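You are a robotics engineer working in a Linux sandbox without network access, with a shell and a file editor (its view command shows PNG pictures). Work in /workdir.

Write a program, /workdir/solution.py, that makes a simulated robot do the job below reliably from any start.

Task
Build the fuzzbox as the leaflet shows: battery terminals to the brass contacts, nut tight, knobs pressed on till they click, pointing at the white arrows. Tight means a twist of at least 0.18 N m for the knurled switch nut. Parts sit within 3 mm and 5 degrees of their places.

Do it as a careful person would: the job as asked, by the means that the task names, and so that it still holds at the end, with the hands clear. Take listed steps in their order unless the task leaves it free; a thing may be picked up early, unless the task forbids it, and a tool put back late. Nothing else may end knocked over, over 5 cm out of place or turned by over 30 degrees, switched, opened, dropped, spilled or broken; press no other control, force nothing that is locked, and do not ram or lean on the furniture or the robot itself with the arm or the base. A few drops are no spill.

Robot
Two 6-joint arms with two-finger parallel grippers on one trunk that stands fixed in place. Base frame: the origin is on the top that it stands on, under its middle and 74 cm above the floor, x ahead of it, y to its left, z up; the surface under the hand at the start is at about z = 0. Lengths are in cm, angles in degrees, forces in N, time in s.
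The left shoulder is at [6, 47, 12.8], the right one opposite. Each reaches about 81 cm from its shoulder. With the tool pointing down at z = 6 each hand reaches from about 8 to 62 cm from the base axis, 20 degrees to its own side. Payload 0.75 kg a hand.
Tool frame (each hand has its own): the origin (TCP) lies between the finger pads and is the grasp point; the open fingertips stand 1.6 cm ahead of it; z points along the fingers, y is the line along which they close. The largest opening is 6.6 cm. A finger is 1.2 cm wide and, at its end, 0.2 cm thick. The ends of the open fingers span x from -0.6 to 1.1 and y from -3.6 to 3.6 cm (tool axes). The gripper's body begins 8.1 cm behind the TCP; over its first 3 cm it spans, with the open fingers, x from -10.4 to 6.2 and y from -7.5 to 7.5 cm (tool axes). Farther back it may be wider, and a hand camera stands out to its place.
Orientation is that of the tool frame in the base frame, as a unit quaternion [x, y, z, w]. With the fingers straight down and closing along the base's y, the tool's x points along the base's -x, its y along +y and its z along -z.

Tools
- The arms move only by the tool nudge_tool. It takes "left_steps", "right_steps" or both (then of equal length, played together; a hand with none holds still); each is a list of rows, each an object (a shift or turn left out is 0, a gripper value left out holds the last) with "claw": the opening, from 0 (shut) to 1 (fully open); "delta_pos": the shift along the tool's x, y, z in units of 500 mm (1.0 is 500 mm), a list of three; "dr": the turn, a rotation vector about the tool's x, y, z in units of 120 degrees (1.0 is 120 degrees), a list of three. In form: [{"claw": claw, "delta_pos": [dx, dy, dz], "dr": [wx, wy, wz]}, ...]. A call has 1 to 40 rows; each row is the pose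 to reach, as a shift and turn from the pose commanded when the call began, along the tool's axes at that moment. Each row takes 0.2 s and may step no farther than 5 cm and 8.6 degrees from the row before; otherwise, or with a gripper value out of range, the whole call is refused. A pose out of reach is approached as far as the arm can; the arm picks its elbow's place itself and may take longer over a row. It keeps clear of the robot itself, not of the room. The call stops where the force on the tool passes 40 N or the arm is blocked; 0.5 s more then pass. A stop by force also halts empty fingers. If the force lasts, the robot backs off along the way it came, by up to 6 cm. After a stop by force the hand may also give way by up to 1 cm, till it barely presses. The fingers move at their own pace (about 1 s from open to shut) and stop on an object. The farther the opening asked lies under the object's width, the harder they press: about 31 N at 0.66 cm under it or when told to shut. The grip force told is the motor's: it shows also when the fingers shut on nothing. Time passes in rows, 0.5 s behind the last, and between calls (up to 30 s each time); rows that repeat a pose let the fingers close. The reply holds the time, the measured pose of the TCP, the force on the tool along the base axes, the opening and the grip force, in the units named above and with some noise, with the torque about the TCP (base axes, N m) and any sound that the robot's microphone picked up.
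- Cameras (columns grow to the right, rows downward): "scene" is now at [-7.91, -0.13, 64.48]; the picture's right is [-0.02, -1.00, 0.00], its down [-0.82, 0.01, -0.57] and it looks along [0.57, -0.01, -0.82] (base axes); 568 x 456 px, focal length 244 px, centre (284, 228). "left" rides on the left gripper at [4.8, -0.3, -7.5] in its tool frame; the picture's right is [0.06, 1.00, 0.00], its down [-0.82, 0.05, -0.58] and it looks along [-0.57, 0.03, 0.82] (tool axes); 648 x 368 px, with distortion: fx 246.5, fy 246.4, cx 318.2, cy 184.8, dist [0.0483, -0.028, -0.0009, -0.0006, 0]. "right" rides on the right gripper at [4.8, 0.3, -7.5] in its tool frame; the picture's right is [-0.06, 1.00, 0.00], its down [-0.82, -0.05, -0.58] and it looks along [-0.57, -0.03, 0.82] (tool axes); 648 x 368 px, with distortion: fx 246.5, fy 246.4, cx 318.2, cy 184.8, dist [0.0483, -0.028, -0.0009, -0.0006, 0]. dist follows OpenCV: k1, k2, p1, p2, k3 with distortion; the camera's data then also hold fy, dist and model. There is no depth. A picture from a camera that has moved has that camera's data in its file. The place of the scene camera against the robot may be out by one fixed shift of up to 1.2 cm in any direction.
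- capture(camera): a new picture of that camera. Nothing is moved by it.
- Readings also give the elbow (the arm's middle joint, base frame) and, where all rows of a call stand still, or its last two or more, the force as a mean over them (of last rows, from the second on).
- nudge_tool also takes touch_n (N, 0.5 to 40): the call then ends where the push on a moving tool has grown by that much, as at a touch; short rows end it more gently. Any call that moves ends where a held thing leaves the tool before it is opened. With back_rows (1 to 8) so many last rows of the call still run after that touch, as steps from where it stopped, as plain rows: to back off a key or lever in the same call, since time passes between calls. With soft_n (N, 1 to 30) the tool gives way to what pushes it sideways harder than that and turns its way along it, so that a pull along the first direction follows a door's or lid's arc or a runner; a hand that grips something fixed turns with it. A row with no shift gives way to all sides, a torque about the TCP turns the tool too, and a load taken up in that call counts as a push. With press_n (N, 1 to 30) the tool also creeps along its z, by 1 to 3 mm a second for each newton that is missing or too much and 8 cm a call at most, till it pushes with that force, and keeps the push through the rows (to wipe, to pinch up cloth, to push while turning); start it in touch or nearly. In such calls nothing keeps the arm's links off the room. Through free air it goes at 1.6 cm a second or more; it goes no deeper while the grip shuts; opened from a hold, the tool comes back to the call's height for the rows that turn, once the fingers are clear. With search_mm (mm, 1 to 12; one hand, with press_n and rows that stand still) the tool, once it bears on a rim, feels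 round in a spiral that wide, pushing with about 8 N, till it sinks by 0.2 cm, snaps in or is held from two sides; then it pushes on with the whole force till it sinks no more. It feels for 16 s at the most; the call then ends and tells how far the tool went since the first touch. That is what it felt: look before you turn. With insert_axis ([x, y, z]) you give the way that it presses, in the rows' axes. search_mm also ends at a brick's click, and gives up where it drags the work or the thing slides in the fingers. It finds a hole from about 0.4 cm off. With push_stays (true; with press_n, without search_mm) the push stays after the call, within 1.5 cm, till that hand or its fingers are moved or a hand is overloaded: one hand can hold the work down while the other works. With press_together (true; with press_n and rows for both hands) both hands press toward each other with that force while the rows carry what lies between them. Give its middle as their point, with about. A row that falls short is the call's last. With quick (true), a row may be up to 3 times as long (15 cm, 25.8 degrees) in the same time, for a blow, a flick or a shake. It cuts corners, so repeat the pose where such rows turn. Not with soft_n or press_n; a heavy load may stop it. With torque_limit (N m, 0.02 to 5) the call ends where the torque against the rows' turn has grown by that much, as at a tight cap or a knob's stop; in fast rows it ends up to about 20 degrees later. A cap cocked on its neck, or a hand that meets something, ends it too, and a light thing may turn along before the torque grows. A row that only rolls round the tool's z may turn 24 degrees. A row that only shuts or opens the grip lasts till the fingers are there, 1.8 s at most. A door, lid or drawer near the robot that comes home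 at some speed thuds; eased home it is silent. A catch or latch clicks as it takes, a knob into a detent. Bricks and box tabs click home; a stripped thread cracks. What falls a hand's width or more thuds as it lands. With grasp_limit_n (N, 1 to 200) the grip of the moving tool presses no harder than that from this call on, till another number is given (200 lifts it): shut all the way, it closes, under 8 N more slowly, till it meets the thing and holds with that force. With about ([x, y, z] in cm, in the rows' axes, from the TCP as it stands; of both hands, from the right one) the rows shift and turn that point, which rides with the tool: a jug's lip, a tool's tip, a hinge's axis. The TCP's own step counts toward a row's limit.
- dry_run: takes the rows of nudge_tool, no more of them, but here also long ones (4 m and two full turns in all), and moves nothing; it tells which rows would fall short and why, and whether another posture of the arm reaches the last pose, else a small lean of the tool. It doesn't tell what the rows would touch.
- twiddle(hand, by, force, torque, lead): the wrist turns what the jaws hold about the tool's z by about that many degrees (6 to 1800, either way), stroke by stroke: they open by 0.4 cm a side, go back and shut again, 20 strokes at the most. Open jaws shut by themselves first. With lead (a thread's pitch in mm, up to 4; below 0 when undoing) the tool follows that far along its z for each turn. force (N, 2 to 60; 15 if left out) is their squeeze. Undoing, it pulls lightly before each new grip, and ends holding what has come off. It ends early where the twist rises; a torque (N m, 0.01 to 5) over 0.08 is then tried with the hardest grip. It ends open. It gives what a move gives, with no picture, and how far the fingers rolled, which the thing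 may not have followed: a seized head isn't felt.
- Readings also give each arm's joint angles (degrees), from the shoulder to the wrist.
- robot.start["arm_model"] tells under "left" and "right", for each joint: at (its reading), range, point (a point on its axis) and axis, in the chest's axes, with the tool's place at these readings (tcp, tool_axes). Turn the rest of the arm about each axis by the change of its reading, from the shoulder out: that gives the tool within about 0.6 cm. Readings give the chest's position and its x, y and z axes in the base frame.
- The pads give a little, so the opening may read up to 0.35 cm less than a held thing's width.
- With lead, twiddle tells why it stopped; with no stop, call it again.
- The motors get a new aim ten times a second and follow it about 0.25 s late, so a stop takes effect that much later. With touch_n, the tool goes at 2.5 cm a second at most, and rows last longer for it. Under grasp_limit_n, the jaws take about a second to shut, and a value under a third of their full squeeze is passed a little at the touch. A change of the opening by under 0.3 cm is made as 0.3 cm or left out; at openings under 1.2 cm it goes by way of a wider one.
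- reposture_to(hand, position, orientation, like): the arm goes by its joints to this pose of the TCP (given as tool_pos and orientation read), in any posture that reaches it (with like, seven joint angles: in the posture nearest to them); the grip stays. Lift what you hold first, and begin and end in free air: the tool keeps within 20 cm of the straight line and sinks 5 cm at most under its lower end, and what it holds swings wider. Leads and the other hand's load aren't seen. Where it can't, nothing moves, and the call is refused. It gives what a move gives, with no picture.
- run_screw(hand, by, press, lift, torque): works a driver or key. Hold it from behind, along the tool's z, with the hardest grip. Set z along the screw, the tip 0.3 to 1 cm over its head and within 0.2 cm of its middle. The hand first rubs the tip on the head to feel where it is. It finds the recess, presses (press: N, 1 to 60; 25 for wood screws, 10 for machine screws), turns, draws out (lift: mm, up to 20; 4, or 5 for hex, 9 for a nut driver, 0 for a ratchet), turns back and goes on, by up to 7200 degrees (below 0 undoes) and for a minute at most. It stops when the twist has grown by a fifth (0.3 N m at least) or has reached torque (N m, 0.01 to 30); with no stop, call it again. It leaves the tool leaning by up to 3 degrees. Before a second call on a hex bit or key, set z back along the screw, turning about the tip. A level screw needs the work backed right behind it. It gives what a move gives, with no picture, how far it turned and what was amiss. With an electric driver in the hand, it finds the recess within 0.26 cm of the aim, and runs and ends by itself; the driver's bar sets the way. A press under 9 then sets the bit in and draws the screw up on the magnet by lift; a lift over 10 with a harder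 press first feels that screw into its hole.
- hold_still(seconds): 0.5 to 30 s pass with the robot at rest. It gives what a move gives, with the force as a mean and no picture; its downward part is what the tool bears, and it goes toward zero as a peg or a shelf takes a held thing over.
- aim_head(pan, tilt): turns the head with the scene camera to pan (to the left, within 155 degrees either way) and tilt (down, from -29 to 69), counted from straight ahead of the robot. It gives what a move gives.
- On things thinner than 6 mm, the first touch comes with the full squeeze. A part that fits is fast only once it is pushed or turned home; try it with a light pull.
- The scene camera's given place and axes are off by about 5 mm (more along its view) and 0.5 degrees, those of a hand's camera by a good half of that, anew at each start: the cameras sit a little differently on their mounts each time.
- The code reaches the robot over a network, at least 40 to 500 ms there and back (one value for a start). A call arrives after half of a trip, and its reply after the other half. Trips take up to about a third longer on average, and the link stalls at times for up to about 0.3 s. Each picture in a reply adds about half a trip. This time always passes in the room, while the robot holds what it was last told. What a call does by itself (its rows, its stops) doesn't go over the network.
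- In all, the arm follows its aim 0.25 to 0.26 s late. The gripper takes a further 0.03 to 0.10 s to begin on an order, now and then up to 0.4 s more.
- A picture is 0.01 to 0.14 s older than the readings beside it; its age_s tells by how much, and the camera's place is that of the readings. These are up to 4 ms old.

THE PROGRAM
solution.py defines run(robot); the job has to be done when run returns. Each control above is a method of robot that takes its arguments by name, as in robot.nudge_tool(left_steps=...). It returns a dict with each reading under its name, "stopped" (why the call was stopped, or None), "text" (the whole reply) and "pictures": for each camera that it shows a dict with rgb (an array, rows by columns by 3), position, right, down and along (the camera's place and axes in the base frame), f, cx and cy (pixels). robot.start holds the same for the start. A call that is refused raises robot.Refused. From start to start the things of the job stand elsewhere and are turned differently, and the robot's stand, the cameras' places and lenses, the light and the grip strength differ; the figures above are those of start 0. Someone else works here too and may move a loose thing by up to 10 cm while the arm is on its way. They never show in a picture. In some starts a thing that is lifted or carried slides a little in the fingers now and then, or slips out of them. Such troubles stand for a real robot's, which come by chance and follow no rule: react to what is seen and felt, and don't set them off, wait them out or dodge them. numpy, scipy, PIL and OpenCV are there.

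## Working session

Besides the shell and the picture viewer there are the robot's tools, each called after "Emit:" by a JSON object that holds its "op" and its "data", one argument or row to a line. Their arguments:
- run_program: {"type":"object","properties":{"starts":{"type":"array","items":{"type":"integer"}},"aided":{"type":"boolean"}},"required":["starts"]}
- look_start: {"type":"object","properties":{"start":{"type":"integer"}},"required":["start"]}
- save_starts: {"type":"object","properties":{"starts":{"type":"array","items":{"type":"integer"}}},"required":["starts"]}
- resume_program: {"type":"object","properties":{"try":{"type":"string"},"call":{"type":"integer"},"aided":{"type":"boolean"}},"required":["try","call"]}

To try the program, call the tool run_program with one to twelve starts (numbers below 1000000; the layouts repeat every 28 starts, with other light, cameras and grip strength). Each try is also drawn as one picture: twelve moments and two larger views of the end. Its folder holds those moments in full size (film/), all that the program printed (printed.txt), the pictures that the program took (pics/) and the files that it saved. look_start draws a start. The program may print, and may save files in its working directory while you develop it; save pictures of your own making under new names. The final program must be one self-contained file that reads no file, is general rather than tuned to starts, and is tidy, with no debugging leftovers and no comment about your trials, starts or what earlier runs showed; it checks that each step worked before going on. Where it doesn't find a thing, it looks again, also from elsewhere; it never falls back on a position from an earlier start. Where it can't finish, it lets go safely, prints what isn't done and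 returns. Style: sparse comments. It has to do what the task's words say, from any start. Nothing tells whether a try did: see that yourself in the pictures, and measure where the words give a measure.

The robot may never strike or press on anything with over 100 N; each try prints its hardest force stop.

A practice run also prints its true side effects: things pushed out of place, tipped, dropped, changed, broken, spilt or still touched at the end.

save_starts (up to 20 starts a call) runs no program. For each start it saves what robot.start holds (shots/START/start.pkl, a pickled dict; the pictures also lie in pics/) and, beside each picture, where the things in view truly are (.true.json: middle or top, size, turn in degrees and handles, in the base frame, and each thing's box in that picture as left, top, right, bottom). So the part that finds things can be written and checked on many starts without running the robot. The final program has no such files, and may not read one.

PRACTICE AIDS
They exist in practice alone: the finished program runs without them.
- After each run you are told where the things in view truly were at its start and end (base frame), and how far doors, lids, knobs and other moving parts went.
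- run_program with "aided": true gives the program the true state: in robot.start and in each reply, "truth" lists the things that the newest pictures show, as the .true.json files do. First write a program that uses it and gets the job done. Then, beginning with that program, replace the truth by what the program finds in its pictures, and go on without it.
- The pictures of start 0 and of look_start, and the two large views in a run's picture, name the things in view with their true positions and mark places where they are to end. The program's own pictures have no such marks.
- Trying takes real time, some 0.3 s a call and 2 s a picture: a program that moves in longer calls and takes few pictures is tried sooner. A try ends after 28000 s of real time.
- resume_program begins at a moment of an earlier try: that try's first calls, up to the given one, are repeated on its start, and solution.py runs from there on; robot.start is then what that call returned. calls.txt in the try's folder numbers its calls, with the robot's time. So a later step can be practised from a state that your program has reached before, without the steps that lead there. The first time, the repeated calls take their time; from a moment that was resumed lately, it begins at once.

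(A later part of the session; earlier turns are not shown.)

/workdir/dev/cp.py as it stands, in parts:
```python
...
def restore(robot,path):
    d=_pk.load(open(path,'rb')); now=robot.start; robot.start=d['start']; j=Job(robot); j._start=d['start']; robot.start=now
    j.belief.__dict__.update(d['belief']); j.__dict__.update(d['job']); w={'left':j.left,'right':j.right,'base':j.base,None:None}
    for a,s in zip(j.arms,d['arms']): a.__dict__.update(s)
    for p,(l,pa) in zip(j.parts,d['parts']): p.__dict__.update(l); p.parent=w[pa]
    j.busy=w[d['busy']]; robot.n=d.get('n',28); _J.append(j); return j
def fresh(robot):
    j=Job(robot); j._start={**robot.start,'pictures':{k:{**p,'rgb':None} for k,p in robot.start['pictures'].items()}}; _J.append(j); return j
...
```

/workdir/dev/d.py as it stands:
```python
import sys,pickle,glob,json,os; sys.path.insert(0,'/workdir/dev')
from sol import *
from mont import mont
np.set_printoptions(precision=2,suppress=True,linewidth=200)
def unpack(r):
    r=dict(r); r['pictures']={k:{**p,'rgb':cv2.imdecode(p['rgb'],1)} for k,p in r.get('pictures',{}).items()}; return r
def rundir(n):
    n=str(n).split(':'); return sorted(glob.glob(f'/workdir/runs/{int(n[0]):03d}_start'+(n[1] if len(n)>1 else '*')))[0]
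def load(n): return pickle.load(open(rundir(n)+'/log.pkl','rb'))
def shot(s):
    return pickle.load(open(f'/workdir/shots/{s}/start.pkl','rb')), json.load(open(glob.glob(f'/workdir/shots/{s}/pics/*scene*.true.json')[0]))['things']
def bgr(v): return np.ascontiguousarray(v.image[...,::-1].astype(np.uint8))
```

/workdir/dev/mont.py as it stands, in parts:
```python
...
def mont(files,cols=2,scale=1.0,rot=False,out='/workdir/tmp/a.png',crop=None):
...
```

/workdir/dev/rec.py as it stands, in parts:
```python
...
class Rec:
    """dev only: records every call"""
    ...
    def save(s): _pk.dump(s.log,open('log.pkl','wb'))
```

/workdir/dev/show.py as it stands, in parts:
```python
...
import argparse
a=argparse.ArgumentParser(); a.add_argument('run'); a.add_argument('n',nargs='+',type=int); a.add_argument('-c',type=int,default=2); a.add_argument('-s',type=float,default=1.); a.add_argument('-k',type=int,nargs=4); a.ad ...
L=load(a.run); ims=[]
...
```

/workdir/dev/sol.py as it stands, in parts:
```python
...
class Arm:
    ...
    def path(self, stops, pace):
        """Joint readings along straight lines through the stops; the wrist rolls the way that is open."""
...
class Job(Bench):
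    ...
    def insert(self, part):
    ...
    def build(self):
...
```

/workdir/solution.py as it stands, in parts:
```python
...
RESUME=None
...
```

```bash
cd /workdir; cat > dev/full.py <<'E'
import builtins as _bi
_lines=[]
def print(*a): _lines.append(' '.join(map(str,a)))
def run(robot):
    robot=Rec(robot); t0=_tm.process_time()
    try:
        j=restore(robot,RESUME) if RESUME else fresh(robot)
        j.build()
    except Exception:
        import traceback; print(traceback.format_exc()); _bi.print('EXC',traceback.format_exc().strip().split('\n')[-1][:100])
    finally:
        robot.save(); print('cpu',_tm.process_time()-t0); open('dev.txt','w').write('\n'.join(_lines)+'\n')
        _bi.print('; '.join(l[9:45] for l in _lines if l.startswith('trouble'))[:300])
E
cat > dev/sum.sh <<'E'
#!/bin/bash
# sum.sh RUN [start]
for d in $(ls -d /workdir/runs/$(printf %03d $1)_start${2:-*} | sort -V); do f=$d/dev.txt; [ -f $f ] || f=$d/printed.txt; echo "== $(basename $d)"; 
awk '/^\[[0-9]+\]/{n=$1} /^trouble/{printf "%s %s; ",n,substr($0,10,45)} /^LOWER/{if($0~/False/){i=index($0,"off ["); split(substr($0,i+5),a," "); printf "%s %s-miss@%s; ",n,$2,a[3]}} /^CHECKPOINT/{printf "%s:%s ",$2,$4} /^turned|^nut height|^MISS knob/{printf "%s; ",$0} END{print ""}' $f; done
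E
chmod +x dev/sum.sh; dev/sum.sh 23
```

```text
== 023_start0
a:25 [46] battery-miss@0.71; [52] battery-miss@0.84; [59] battery-miss@0.8; [67] battery-miss@0.71; [75] battery-miss@0.86; [82] battery-miss@0.91; [90] battery-miss@0.7; [98] battery-miss@0.77; [106] battery-miss@0.83; bat:120 cir:147 cov:175 nut:203 
== 023_start1
a:25 [28] the battery has moved; [32] the battery is not where it was; [36] the battery is not where it was; [42] the battery has moved; 
== 023_start2
a:25 bat:52 cir:80 [103] cover-miss@0.35; [114] cover-miss@0.42; [123] cover-miss@0.41; [134] cover-miss@0.41; cov:151 nut:179 
== 023_start6
a:25 bat:51 cir:81 cov:111 nut:137 
== 023_start7
a:25 [48] battery-miss@0.52; [55] battery-miss@0.77; [62] battery-miss@0.49; [70] battery-miss@0.44; [79] battery-miss@0.95; [85] battery-miss@0.9; [92] battery-miss@0.48; [99] battery-miss@0.89; [106] battery-miss@0.94; bat:118 cir:144 [155] the cover sits badly in the hand; cov:191 nut:216 
== 023_start8
a:25 [50] battery-miss@0.89; [59] battery-miss@1.04; [66] battery-miss@1.05; bat:79 cir:107 [133] cover-miss@0.46; [143] cover-miss@0.46; cov:158 nut:183 
== 023_start9
a:25 [26] the battery is not where it was; [32] the battery has moved; [38] the battery has moved; [44] the battery has moved; 
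== 023_start10
a:25 [26] the battery is not where it was; [30] the battery is not where it was; [34] the battery is not where it was; [46] the battery sits badly in the hand; 
== 023_start11
a:25 [44] battery-miss@0.69; [54] battery-miss@0.73; [62] battery-miss@0.87; bat:73 [88] stopped in row 3 (right hand): the held thing; 
== 023_start12
a:25 [48] battery-miss@0.94; [56] battery-miss@0.9; bat:68 cir:97 [119] cover-miss@2.06; [126] cover-miss@2.1; [132] cover-miss@2.1; [139] cover-miss@2.07; [144] cover-miss@2.11; [147] cover-miss@2.13; [154] cover-miss@2.08; [160] cover-miss@2.11; [165] cover-miss@2.11; [170] cover-miss@2.09; [171] the cover doesn't go in; [202] cover-miss@2.07; [207] cover-miss@2.07; [213] cover-miss@2.11; [219] cover-miss@2.08; [224] cover-miss@2.1; [230] cover-miss@2.11; [238] cover-miss@2.08; [246] cover-miss@2.09; [251] cover-miss@2.08; [256] cover-miss@2.1; [257] the cover doesn't go in; [287] cover-miss@2.1; [292] cover-miss@2.08; [298] cover-miss@2.09; [302] cover-miss@2.08; [308] cover-miss@2.07; [314] cover-miss@2.11; [322] cover-miss@2.11; [328] cover-miss@2.08; [334] cover-miss@2.12; [342] cover-miss@2.12; [343] the cover doesn't go in; [371] cover-miss@2.1; [377] cover-miss@2.07; [381] cover-miss@2.12; [387] cover-miss@2.1; [394] cover-miss@2.04; [399] cover-miss@2.09; [403] cover-miss@2.11; [410] cover-miss@2.1; [417] cover-miss@2.12; [422] cover-miss@2.11; [423] the cover doesn't go in; 
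== 023_start13
a:25 [48] battery-miss@0.58; [57] battery-miss@0.6; [66] battery-miss@0.55; [74] battery-miss@0.86; bat:86 cir:114 [126] the cover sits badly in the hand; 
== 023_start16
a:25 [28] the battery has moved; [32] the battery is not where it was; [36] the battery is not where it was; [48] the battery sits badly in the hand; 
```

```bash
cd /workdir; cat > dev/multi.py <<'E'
"""multi.py [-s S] [-k x0 y0 x1 y1] [-c C] [-p] run:start/n ..."""
import sys; sys.path.insert(0,'/workdir/dev')
from d import *
import argparse
a=argparse.ArgumentParser(); a.add_argument('n',nargs='+'); a.add_argument('-c',type=int,default=3); a.add_argument('-s',type=float,default=1.); a.add_argument('-k',type=int,nargs=4); a.add_argument('-p',action='store_true'); a=a.parse_args()
ims=[]; Ls={}
for w in a.n:
    r,n=w.split('/'); n=int(n); L=Ls.setdefault(r,None) or load(r); Ls[r]=L
    e=[e for e in L if e.get('n')==n and e['name']=='capture'][0]; im=list(unpack(e['reply'])['pictures'].values())[0]['rgb'][...,::-1]
    im=cv2.resize(np.ascontiguousarray(im),None,fx=a.s,fy=a.s,interpolation=cv2.INTER_CUBIC)
    for f in L:
        if f.get('n')==n and f.get('kind')=='fit' and not a.p:
            for p,h in zip(f['uv'],f['found']): cv2.circle(im,tuple(np.round(((p+.5)*a.s-.5)*16).astype(int)),12,(0,255,0) if h else (0,0,255),-1,cv2.LINE_AA,4)
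    if a.k: im=im[int(a.k[1]*a.s):int(a.k[3]*a.s),int(a.k[0]*a.s):int(a.k[2]*a.s)].copy()
    cv2.putText(im,w,(5,18),0,.6,(0,255,255),2); ims.append(im)
mont(ims,a.c)
E
python3 dev/multi.py -s 2.2 -k 225 60 415 260 23:1/29 23:9/33 23:10/41 23:16/43 23:6/30 23:0/29
```

```text
Traceback (most recent call last):
  File "/workdir/dev/multi.py", line 9, in <module>
    e=[e for e in L if e.get('n')==n and e['name']=='capture'][0]; im=list(unpack(e['reply'])['pictures'].values())[0]['rgb'][...,::-1]
      ~~~~~~~~~~~~~~~~~~~~~~~~~~~~~~~~~~~~~~~~~~~~~~~~~~~~~~~~^^^
IndexError: list index out of range
```

View /workdir/tmp/a.png

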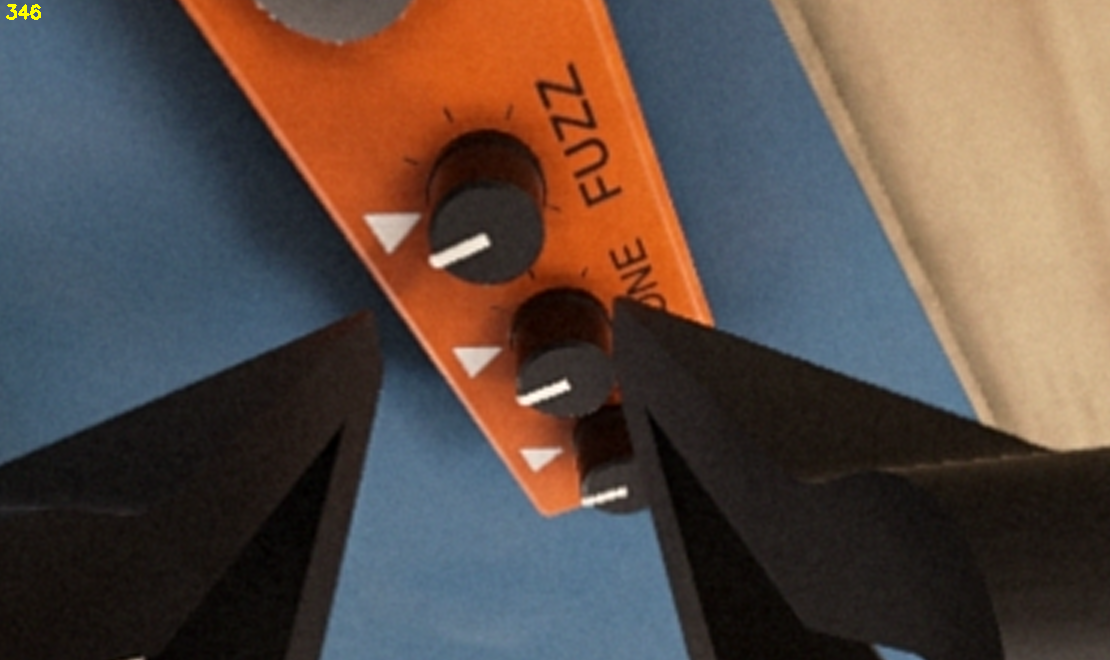

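```bash
cd /workdir; sed -i "s/e=\[e for e in L if e.get('n')==n and e\['name'\]=='capture'\]\[0\];/e=[e for e in L if e.get('n',0)>=n and e['name']=='capture'][0]; n=e['n']; w=f'{r}\/{n}';/" dev/multi.py; python3 dev/multi.py -s 2.2 -k 225 60 415 260 23:1/29 23:9/33 23:10/41 23:16/43 23:6/29 23:0/29 && echo done
```

```text
done
```

View /workdir/tmp/a.png

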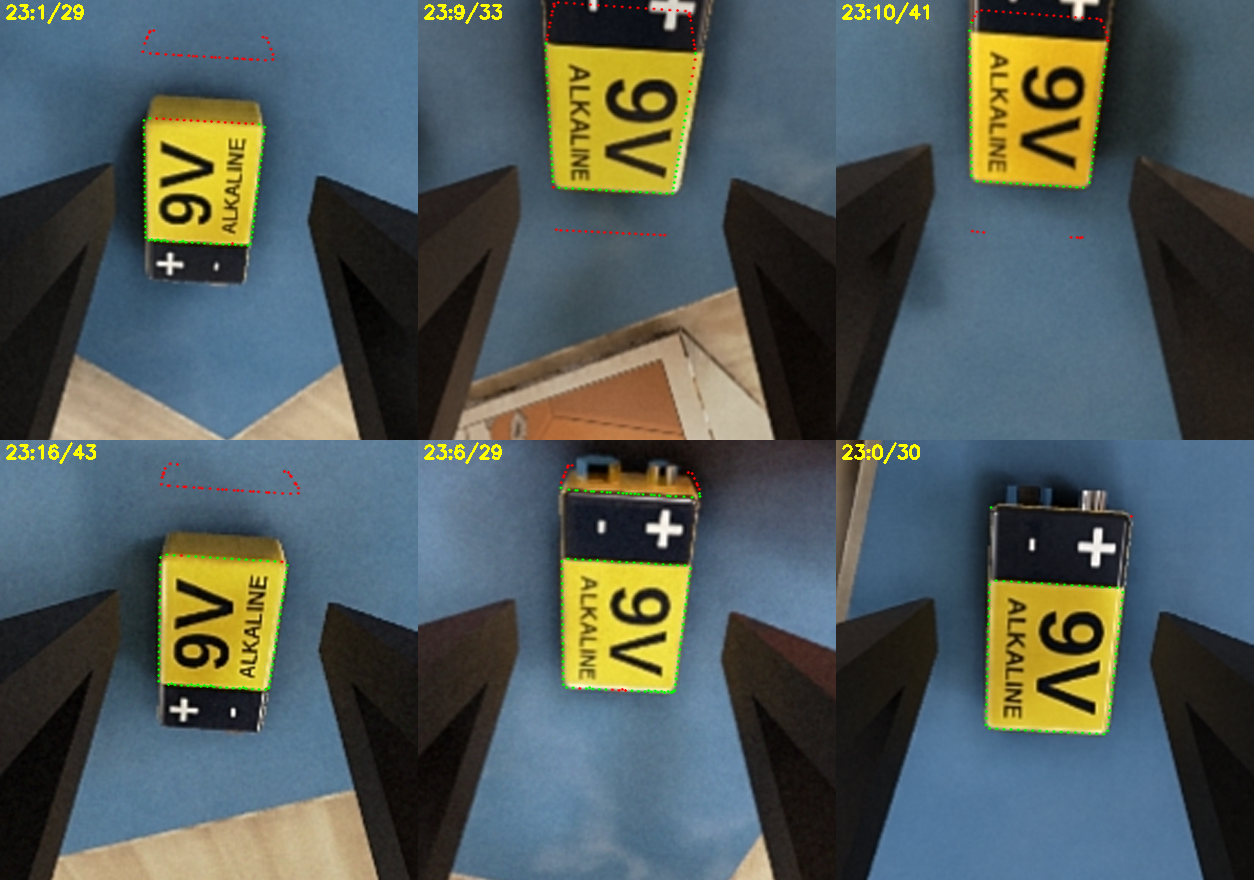

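```bash
cd /workdir; for s in 0 2 6 7 8 11 12 13; do echo "== $s"; grep -E "^LOWER battery|^MISS battery" runs/023_start$s/printed.txt | sed 's/LOWER battery//; s/aside.*off//' ; grep "hold battery" runs/023_start$s/printed.txt | tail -1; done; for s in 2 8; do grep -E "^LOWER cover|^MISS (cover|circ)" runs/023_start$s/printed.txt | sed 's/LOWER //; s/aside.*off//'; done
```

```text
== 0
 False  [ 0.04  0.08  0.71  0.16 -0.36  0.35]
 False  [ 0.09  0.04  0.84  0.24 -0.52  0.12]
 False  [ 0.09  0.18  0.8   0.28 -0.28 -0.06]
 False  [ 0.02 -0.04  0.71  0.78 -1.19 -0.41]
 False  [-0.04  0.08  0.86  0.62  1.7   0.07]
 False  [ 0.15  0.02  0.91  0.27 -0.25  0.34]
 False  [-0.04  0.06  0.7   0.   -1.43  0.27]
 False  [ 0.07 -0.06  0.77  0.18  0.03  0.13]
 False  [ 0.49  0.08  0.83 -0.08 -0.35  0.3 ]
 True  [-0.06 -0.08  0.41 -0.7   0.84  0.3 ]
MISS battery [-0.06 -0.07  0.43 -0.19  0.14 -0.19]
  hold battery pad at [0.04 0.01 0.16] up [ 0.45  0.02 -0.89]
== 2
 True  [ 0.06  0.03  0.3   0.41  1.38 -0.12]
MISS battery [ 0.08 -0.03  0.32 -0.52  1.25  0.42]
  hold battery pad at [-0.03 -0.06  0.08] up [-0.02  0.02 -1.  ]
== 6
 True  [-0.03  0.08  0.27  0.64 -0.17  0.3 ]
MISS battery [-0.1   0.06  0.46 -0.04  2.01 -0.15]
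  hold battery pad at [-0.08 -0.01  0.28] up [ 0.05 -0.01 -1.  ]
== 7
 False  [ 0.05 -0.    0.52 -0.5   2.61  0.  ]
 False  [-0.09  0.    0.77  0.11  0.18 -0.02]
 False  [ 0.05  0.06  0.49 -0.24  1.24  0.34]
 False  [ 0.   -0.02  0.44 -0.19  4.15  0.06]
 False  [-0.02  0.01  0.95  0.09 -0.44 -0.28]
 False  [ 0.02 -0.02  0.9  -0.06  0.15 -0.16]
 False  [ 0.06  0.08  0.48  0.05  0.01 -0.23]
 False  [ 0.06 -0.16  0.89 -0.16  0.23 -0.17]
 False  [ 0.25  0.16  0.94 -0.02 -0.34 -0.07]
 True  [ 0.04 -0.04  0.44 -0.36  0.44  0.32]
MISS battery [ 0.01 -0.09  0.41 -1.15  1.51  0.26]
  hold battery pad at [-0.01 -0.03  0.12] up [-0.14  0.   -0.99]
== 8
 False  [ 0.23 -0.01  0.89  0.11 -0.59  0.12]
 False  [ 0.29  0.09  1.04  0.12 -0.51  0.05]
 False  [ 0.15  0.18  1.05  0.33 -0.3  -0.2 ]
 True  [-0.17 -0.08  0.32  1.08  1.02  0.21]
MISS battery [-0.14  0.02  0.32  0.79  0.17  0.17]
  hold battery pad at [-0.04  0.13 -0.13] up [ 0.02  0.01 -1.  ]
== 11
 False  [ 0.06  0.08  0.69  0.39 -0.35 -0.08]
 False  [ 0.12  0.16  0.73  0.41 -1.37 -0.12]
 False  [ 0.27  0.22  0.87  0.22 -0.86  0.01]
 True  [ 0.01  0.06  0.35  0.23 -0.32  0.02]
MISS battery [-0.08  0.05  0.48  0.18  0.21 -0.05]
  hold battery pad at [-0.11  0.   -0.09] up [-0.34  0.01 -0.94]
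== 12
 False  [-0.08  0.2   0.94  0.27 -0.19 -0.03]
 False  [-0.09  0.14  0.9   0.41 -0.11 -0.07]
 True  [-0.16  0.06  0.4   0.71  0.36  0.37]
MISS battery [-0.13  0.01  0.42 -0.06 -0.33 -0.04]
  hold battery pad at [ 0.38 -0.07  0.17] up [ 0.02 -0.05 -1.  ]
== 13
 False  [ 0.44  0.03  0.58  1.43 -9.59 -0.56]
 False  [ 0.24  0.02  0.6   1.08 -7.9   0.72]
 False  [ 0.24  0.03  0.55  0.85 -7.63  0.45]
 False  [ 0.05 -0.02  0.86  0.25  0.02 -0.16]
 True  [ 0.04  0.01  0.23  0.18 -0.83  0.23]
MISS battery [ 0.04  0.03  0.34  0.54 -1.8   0.09]
  hold battery pad at [ 0.21 -0.01 -0.29] up [ 0.47 -0.03 -0.88]
MISS circuit board [-0.11 -0.07  0.02 -0.29  0.09  0.09]
cover False  [-0.07  0.05  0.35 -0.02  1.36  0.01]
cover False  [ 0.07  0.08  0.42  0.11 -0.24  0.01]
cover False  [ 0.07  0.09  0.41 -0.2  -0.15 -0.08]
cover False  [ 0.08 -0.03  0.41 -0.12 -0.29 -0.06]
cover True  [-0.02 -0.02  0.05 -0.13 -0.41 -0.09]
MISS cover [-0.04 -0.04  0.07 -0.41 -0.36 -0.23]
MISS circuit board [-0.01  0.02  0.03  0.45  0.23  0.33]
cover False  [-0.12  0.06  0.46 -0.1  -0.01 -0.27]
cover False  [-0.15  0.06  0.46  0.14 -0.07 -0.22]
cover True  [-0.13  0.05  0.12 -0.15 -0.17 -0.02]
MISS cover [-0.09  0.05  0.16 -0.36 -0.18 -0.05]
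```

```bash
cd /workdir; python3 dev/multi.py -s 2.0 -k 215 70 425 290 23:0/37 23:0/41 23:0/119 23:7/41 23:7/117 23:8/44 && echo done
```

```text
done
```

View /workdir/tmp/a.png

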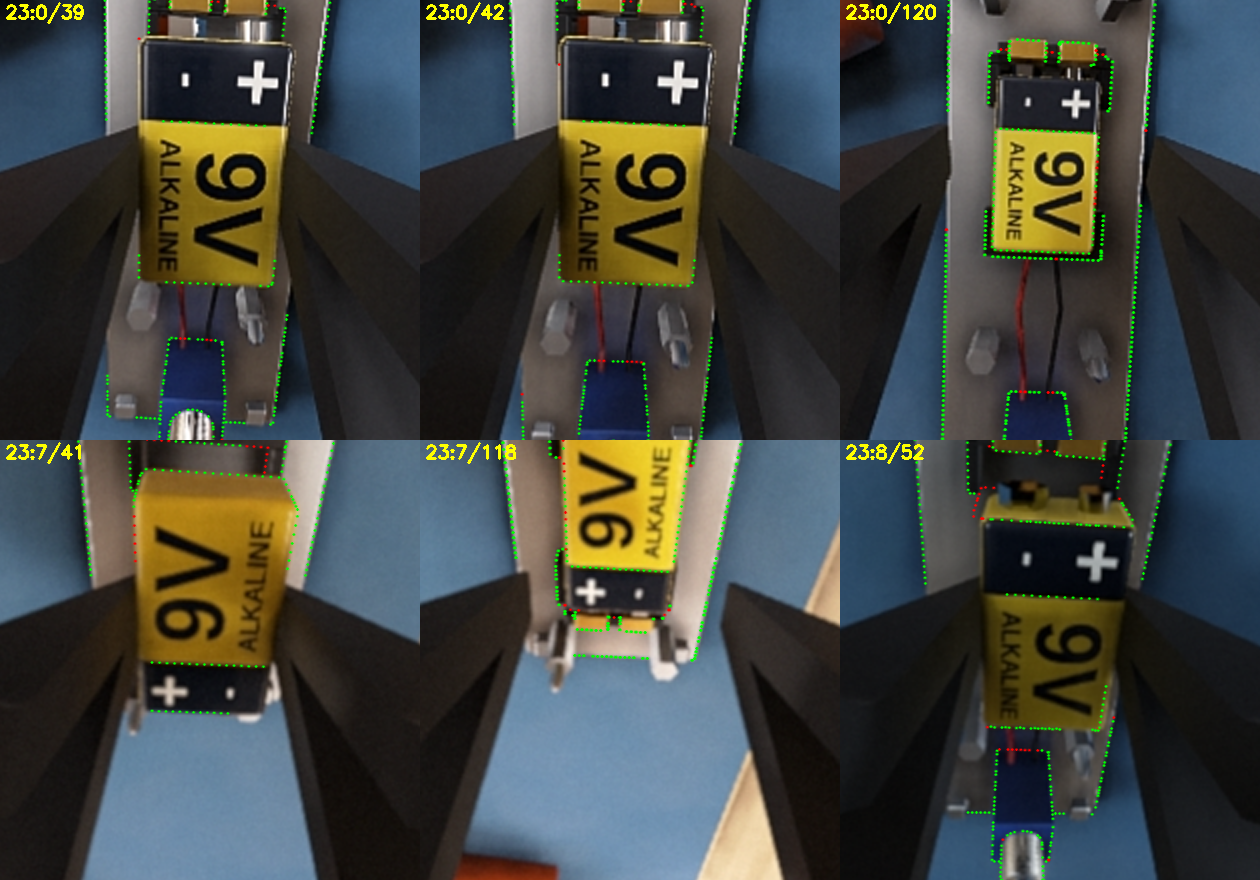

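```bash
cd /workdir; python3 dev/multi.py -c 2 23:12/101 23:12/108 23:12/110 23:13/127 23:7/156 23:2/94 && grep -A22 "CHECKPOINT cir" runs/023_start12/printed.txt | cut -c1-150
```

```text
CHECKPOINT cir call 97 base [27.34  4.03  1.29] -89.2
[98] t=192.6 R  [ 27. -35.  20.] y30 err [0.   0.23 0.45] [ 0.1 -0.2  0.2] f [4.  2.9 1.6] w 5.68   
[99] t=195.2 L  [26.1  19.52 13.5 ] y13 err [ 0.41 -0.11  0.18] [-0.3 -0.3 -0. ] f [-1.8  4.2 -0.3] w 3.94   
[100] L grip 6.6 -> 6.6 f [-2.2  1.4 -1.6]  
  [101] left cover ok  n=151/224 sh=0.67 su=0.3 [-0.   -0.   -0.11 -1.15  0.11 -0.  ]
[103] t=208.1 L  [27.65 19.54  7.41] y-168 err [ 0.05  0.1  -0.01] [0.  0.  0.3] f [ 1.1 -1.3  2.7] w 6.6   
  [104] left cover ok  n=181/226 sh=0.80 su=2.0 [ 0.15 -0.24 -0.09  0.17 -0.35  0.01]
[105] t=210.4 Ls [27.6  19.63  5.69] y-168 err [0.02 0.01 0.04] [ 0.1 -0.3  0.2] f [-0.1 -0.5  2.6] w 6.6   
[106] t=211.9 Ls [27.6  19.63  4.59] y-168 err [ 0.03 -0.1  -0.06] [-0.  -0.2  0.2] f [ 0.1 -1.   2.2] w 6.6   
  [107] left cover ok  n=155/207 sh=0.75 su=1.9 [ 0.01 -0.08 -0.05 -1.62  0.09  0.02]
[108] L grip 0.0 -> 5.75 f [ 2.6 -2.9  0.9]  
[109] t=216.7 L  [27.58 19.57  6.51] y-168 err [ 0.13 -0.14 -0.1 ] [ 0.1  0.3 -0.3] f [ 0.2  0.8 -4.7] w 5.75   
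  [110] left cover ok  n=144/196 sh=0.73 su=1.3 [-0.01 -0.03  0.01 -1.05  0.14  0.68]
  hold cover pad at [ 0.03 -0.01 -0.07] up [ 0.    0.04 -1.  ]
[111] t=222.2 L  [20.28  5.55 11.66] y-90 err [-0.27  0.17 -0.02] [ 0.2  0.1 -0.2] f [-1.6  5.4 -2.5] w 5.75   
  [112] left cover ok  n=107/185 sh=0.58 su=2.0 [-0.05 -0.04  0.09 -0.4   2.29 -0.95]
  hold cover pad at [-0.01  0.02 -0.15] up [-0.04  0.05 -1.  ]
  [112] left base BAD n=10/13 sh=0.77 su=0.8 [-0.03 -0.08 -0.06 -0.08  0.07 -0.07]
  [112] left circuit board ok  n=98/117 sh=0.84 su=1.3 [ 0.08 -0.05  0.01  0.18 -0.04 -0.02]
[113] t=225.2 L  [27.28  3.75 11.6 ] y-89 err [-0.12 -0.03 -0.05] [ 0.1  0.  -0. ] f [-2.8  6.4 -2.2] w 5.75   
[114] t=226.9 Ls [27.28  3.75  8.16] y-89 err [ 0.03  0.04 -0.08] [ 0.4  0.2 -0.1] f [ 0.8 -0.8  0.9] w 5.75 off [-0.06  0.02  3.02 -0.22  0.38 -0.08]
  [115] left cover ok  n=143/193 sh=0.74 su=2.0 [-0.1   0.04 -0.11 -0.13  2.3   0.98]
  hold cover pad at [-0.01 -0.03 -0.04] up [-0.08  0.05 -1.  ]
```

View /workdir/tmp/a.png

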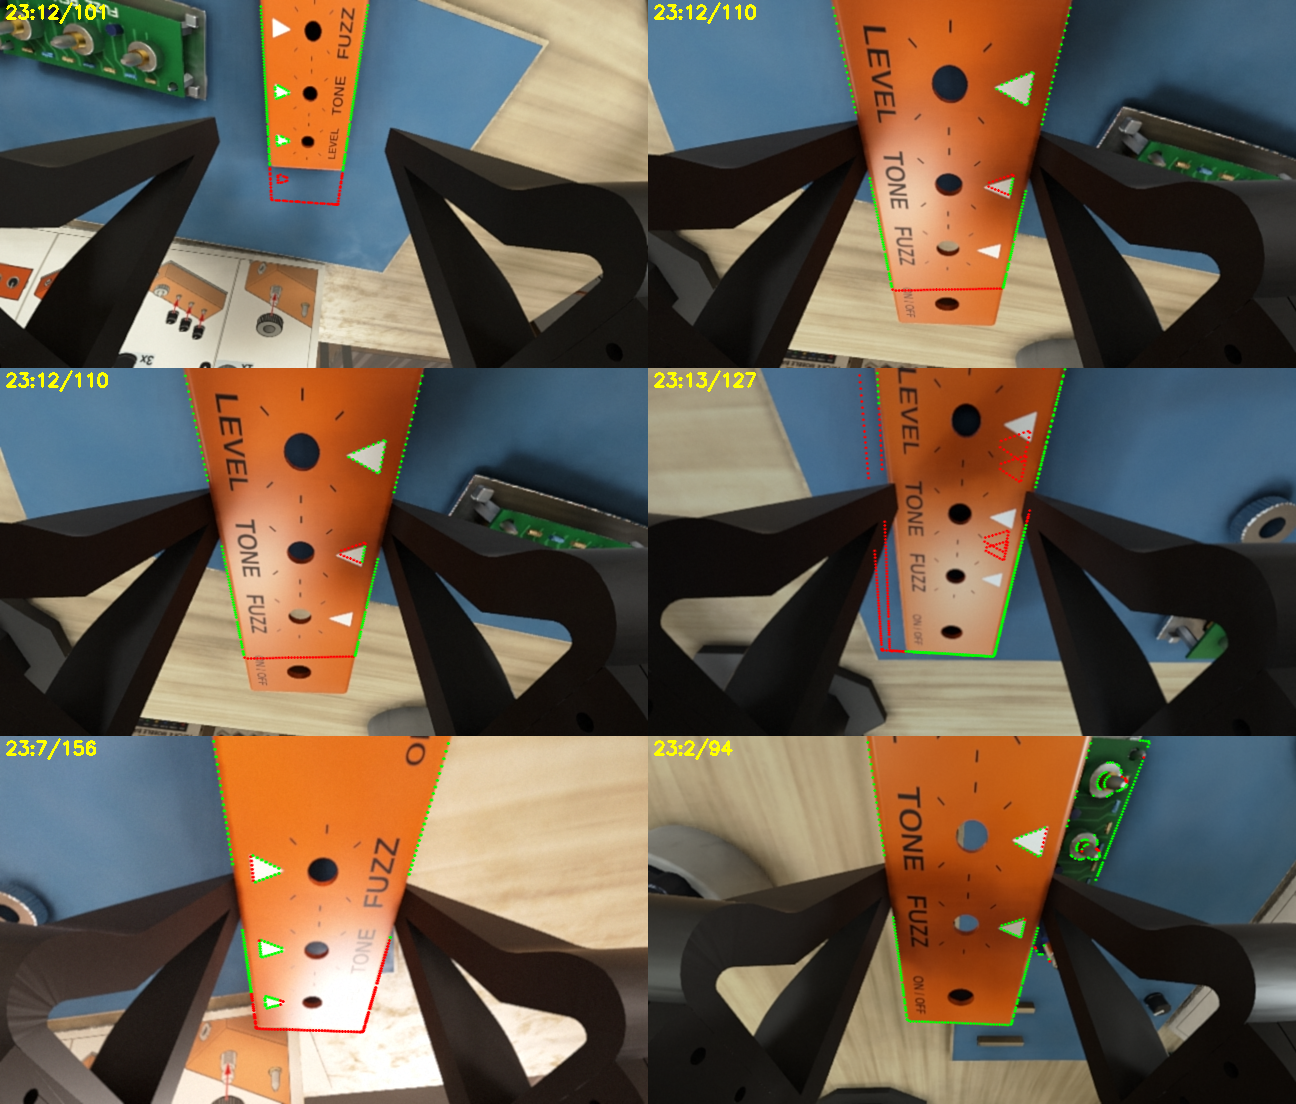

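```bash
cd /workdir; grep -A32 "CHECKPOINT bat" runs/023_start11/printed.txt | cut -c1-175 | tail -24; grep -B9 -m1 "trouble" runs/023_start7/printed.txt | cut -c1-150; grep -B9 -m1 "trouble" runs/022_start5/printed.txt | cut -c1-175; for s in 0 2 6 7 8 11 12 13; do echo -n "$s: "; grep "  hold" runs/023_start$s/printed.txt | sed 's/circuit board/pcb/; s/\[/ /g; s/\]/ /g' | awk '{if($2!=p){printf "| %s ",$2;p=$2;c=0} if(c++<5) printf "%s ",$7}'; echo; done
```

```text
[82] R grip 0.0 -> 4.28 f [-1.   1.3  0.5]  
[83] t=117.0 R  [ 26.48 -16.77   5.22] y91 err [-0.01 -0.   -0.32] [-0.1  0.1 -0.1] f [ 0.2 -0.5 -5.3] w 4.28   
  [84] right circuit board ok  n=262/295 sh=0.89 su=0.4 [-0.03  0.02  0.01  0.09  0.23  0.07]
  hold circuit board pad at [-0.01 -0.02  0.12] up [ 0. -0. -1.]
[85] t=120.3 R  [20.15  4.04  9.81] y91 err [-0.01 -0.18 -0.13] [-0.1 -0.3  0. ] f [-2.8 -8.5 -2.3] w 4.28   
  [86] right circuit board ok  n=265/297 sh=0.89 su=2.2 [-0.   -0.   -0.27 -0.16 -0.27 -0.14]
  hold circuit board pad at [-0.   -0.01  0.37] up [-0. -0. -1.]
  [86] right base ok  n=108/134 sh=0.81 su=1.2 [-0.01 -0.04 -0.   -0.02  0.23 -0.09]
[87] t=122.2 R  [27.1   6.07  9.83] y91 err [-0.13 -0.1  -0.21] [-0.3  0.1 -0. ] f [-5.8 -9.9 -2.5] w 4.28   
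[88] t=123.9 Rs [27.1   6.07  6.83] y91 err [ 0.07 -0.16 -0.57] [-0.6  0.6  0.4] f [-3.7 -7.7  0.3] w 3.02 off [ 0.17  0.06  1.43 -0.62 -0.6   0.41] stopped in row 3 (right ha
trouble: stopped in row 3 (right hand): the held thing left the tool; the commanded pose is now the measured one
[90] R RESYNC [ 26.55 -16.25   6.01]
[90] t=128.4 R  [ 26.4  -16.84   5.01] y91 err [0.16 0.6  0.99] [ 1.6 -0.6  0.1] f [-2.1 -2.8 -1.4] w 3.02   
[91] t=129.6 Rt [ 26.4  -16.84   4.21] y91 err [0.22 0.26 0.21] [ 0.1 -0.1 -0. ] f [0.2 0.2 3.9] w 1.43  stopped in row 3 (right hand): the held thing left the tool; the comma
Traceback (most recent call last):
  File "solution.py", line 1517, in attempt
    return step(*parts)
  File "solution.py", line 1363, in mount
    self.present(part)
    ~~~~~~~~~~~~^^^^^^
  File "solution.py", line 1360, in present
    self.insert(part)
    ~~~~~~~~~~~^^^^^^
  File "solution.py", line 1316, in insert
[149] t=205.9 L  [37.47 30.52  7.27] y-14 err [ 0.08 -0.04  0.06] [-0.1 -0.  -0.4] f [ 0.8 -0.4  2.4] w 6.61   
  [150] left cover ok  n=184/249 sh=0.74 su=1.2 [-0.01  0.04 -0.04  0.47  0.35 -0.02]
[151] t=207.4 Ls [37.45 30.52  5.54] y-14 err [ 0.03 -0.03  0.01] [-0.1 -0.2  0.1] f [ 0.7 -1.6  2.4] w 6.61   
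[152] t=208.5 Ls [37.45 30.52  4.44] y-14 err [ 0.05 -0.03  0.06] [-0.   0.   0.2] f [ 0.3 -1.   1.7] w 6.61   
  [153] left cover ok  n=146/225 sh=0.65 su=0.6 [-0.01  0.02  0.01 -0.18  0.06 -0.02]
[154] L grip 0.0 -> 5.74 f [-1.3  1.5 -0.4]  
[155] t=212.0 L  [37.5  30.49  6.48] y-14 err [ 0.05 -0.08 -0.15] [-0.1  0.3  0.3] f [ 0.4 -0.4 -4.1] w 5.74   
  [156] left cover BAD n=117/218 sh=0.54 su=0.1 [-0.01 -0.    0.02 -0.03  0.1   0.06]
  [156] left cover BAD n=116/217 sh=0.53 su=0.1 [-0.01 -0.01  0.02 -0.15  0.13  0.07]
trouble: the cover sits badly in the hand
[94] t=148.7 Ls [28.82 27.19  5.61] y-73 err [-0.01 -0.15  0.17] [-0.2 -0.  -0.1] f [0.7 0.  2.7] w 6.61   
[95] t=149.9 Ls [28.82 27.19  4.51] y-73 err [0.06 0.17 0.11] [-0.2  0.1  0.1] f [ 0.3 -1.5  2.7] w 6.61   
[96] t=151.1 Ls [28.82 27.19  4.51] y-73 err [ 0.02  0.07 -0.02] [-0.   0.   0.1] f [-3.5  2.7 -0.8] w 6.61   
  [97] left cover ok  n=188/210 sh=0.90 su=0.9 [ 0.03  0.03 -0.    0.34 -0.02  0.06]
[98] L grip 0.0 -> 5.74 f [-1.5  1.1 -1.1]  
[99] t=154.7 L  [28.83 27.2   6.54] y-73 err [-0.12  0.12 -0.07] [ 0.1  0.2 -0.1] f [ 0.6  0.1 -5.6] w 5.74   
  [100] left cover ok  n=174/195 sh=0.89 su=2.4 [-0.04 -0.01 -0.4  -0.28 -0.25  0.2 ]
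  hold cover pad at [ 0.06 -0.    0.37] up [ 0.01 -0.   -1.  ]
[101] t=157.3 L  [20.51  5.86 12.14] y-90 err [ 7.33 19.36  0.04] [-0.4  0.8 15.8] f [ 0.3 -0.1  0.7] w 0.0  stopped in row 5 (left hand): the held thing left the tool; the co
trouble: stopped in row 5 (left hand): the held thing left the tool; the commanded pose is now the measured one
0: | battery -0.02 0.3 0.39 0.4 0.44 | pcb -0.12 -0.12 -0.13 -0.1 | cover 0.01 0.01 -0.01 -0.03 | nut 0.04 -0. -0. 0.03 
2: | battery 0.15 0.16 0.16 0.08 | pcb 0.07 0.07 0.08 0.1 | cover -0.02 -0.02 -0.02 -0.05 -0.05 | nut 0.08 0.03 0.01 -0.06 
6: | battery 0.3 0.28 0.27 0.28 | pcb 0.12 0.14 0.14 0.11 | cover 0.13 0.14 0.13 0.12 | nut 0.02 -0.03 -0.03 -0.03 
7: | battery 0.19 0.22 0.21 0.12 0.2 | pcb 0.01 0.04 0.01 0.04 | cover -0.07 -0.06 -0.06 -0.07 | nut 0.11 -0. -0.02 0.09 
8: | battery 0.25 0.19 0.04 -0.07 -0.11 | pcb -0.18 -0.18 -0.19 -0.27 | cover 0.2 0.18 0.16 0.15 0.16 | nut 0.14 0.03 0.02 0.1 
11: | battery -0.07 -0.06 -0.07 -0.07 -0.06 | pcb 0.12 0.37 
12: | battery 0.13 0.16 0.15 0.15 0.16 | pcb 0.03 0.03 0.03 0.02 | cover -0.07 -0.15 -0.04 -0.07 -0.08 
13: | battery -0.07 -0.08 -0.08 -0.06 -0.06 | pcb 0.01 0.28 0.27 0.27 
```

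```bash
cd /workdir; python3 dev/multi.py -p -c 2 23:11/83 23:11/85 && ls runs/023_start11/film
```

```text
00_0s.png
01_8s.png
02_25s.png
03_37s.png
04_48s.png
05_65s.png
06_70s.png
07_81s.png
08_92s.png
09_105s.png
10_120s.png
11_130s.png
```

```bash
cd /workdir; python3 - <<'E'
import sys; sys.path.insert(0,'dev')
from d import *
L=load('23:11')
for e in L:
    if e.get('n',0) in (87,88,89,90,91) and e['name']!='note':
        r=e['reply']; print(e['n'],e['name'],r.get('clock'),r.get('right_gripper_width'),r.get('right_gripper_force'),r.get('right_tool_pos'),r.get('heard'),r['stopped'])
print(L[-2]['reply']['text'] if 'reply' in L[-2] else [e for e in L if 'reply' in e][-1]['reply']['text'])
ims=[cv2.imread('runs/023_start11/film/11_130s.png')[120:330,150:420], cv2.imread('runs/023_start11/film.png')[620:980,640:]]
ims[0]=cv2.resize(ims[0],(640,360)); mont(ims,2)
E
```

```text
87 nudge_tool 122.2 4.28 32.9 [27.32, 5.65, 9.79] None None
88 nudge_tool 123.9 3.02 32.8 [27.52, 5.6, 6.43] None stopped in row 3 (right hand): the held thing left the tool; the commanded pose is now the measured one
89 nudge_tool 127.6 3.02 33.3 [26.52, -16.43, 6.0] None None
90 reposture_to 128.4 3.02 33.0 [26.51, -16.4, 6.05] None None
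91 nudge_tool 129.6 1.43 32.7 [26.58, -16.75, 4.46] None stopped in row 3 (right hand): the held thing left the tool; the commanded pose is now the measured one
clock: 129.6
left_tool_pos: [28.34, 35.19, 20.44]
left_orientation: [0.321, 0.946, 0.033, 0.03]
left_ft_force: [0.1, -0.4, 0.3]
left_mean force: [-1.52, 0.47, 0.03]
left_wrist_torque: [0.01, 0.0, -0.01]
left_gripper_width: 3.92
left_gripper_force: 0.0
left_joint angles: [31.4, -21.6, 0.0, 116.5, -4.5, 82.7, -5.7]
left_elbow: [1.31, 49.9, 42.9]
right_tool_pos: [26.58, -16.75, 4.46]
right_orientation: [-0.698, 0.716, 0.025, -0.004]
right_ft_force: [0.2, 0.2, 3.9]
right_mean force: [-0.44, 0.72, 3.25]
right_wrist_torque: [-0.05, -0.16, -0.05]
right_gripper_width: 1.43
right_gripper_force: 32.7
right_joint angles: [54.2, 11.1, 0.0, 112.7, 3.5, 56.2, -36.3]
right_elbow: [12.8, -37.59, 41.09]
right joints allow a turn about the tool's z of: [210.0, -140.0]
chest position: [0.0, -0.0, 12.81]
chest axes: [[1.0, 0.0, 0.0], [0.0, 1.0, 0.0], [0.0, 0.0, 1.0]]
head pan, tilt: [3.0, 57.0]
stopped in row 3 (right hand): the held thing left the tool; the commanded pose is now the measured one
```

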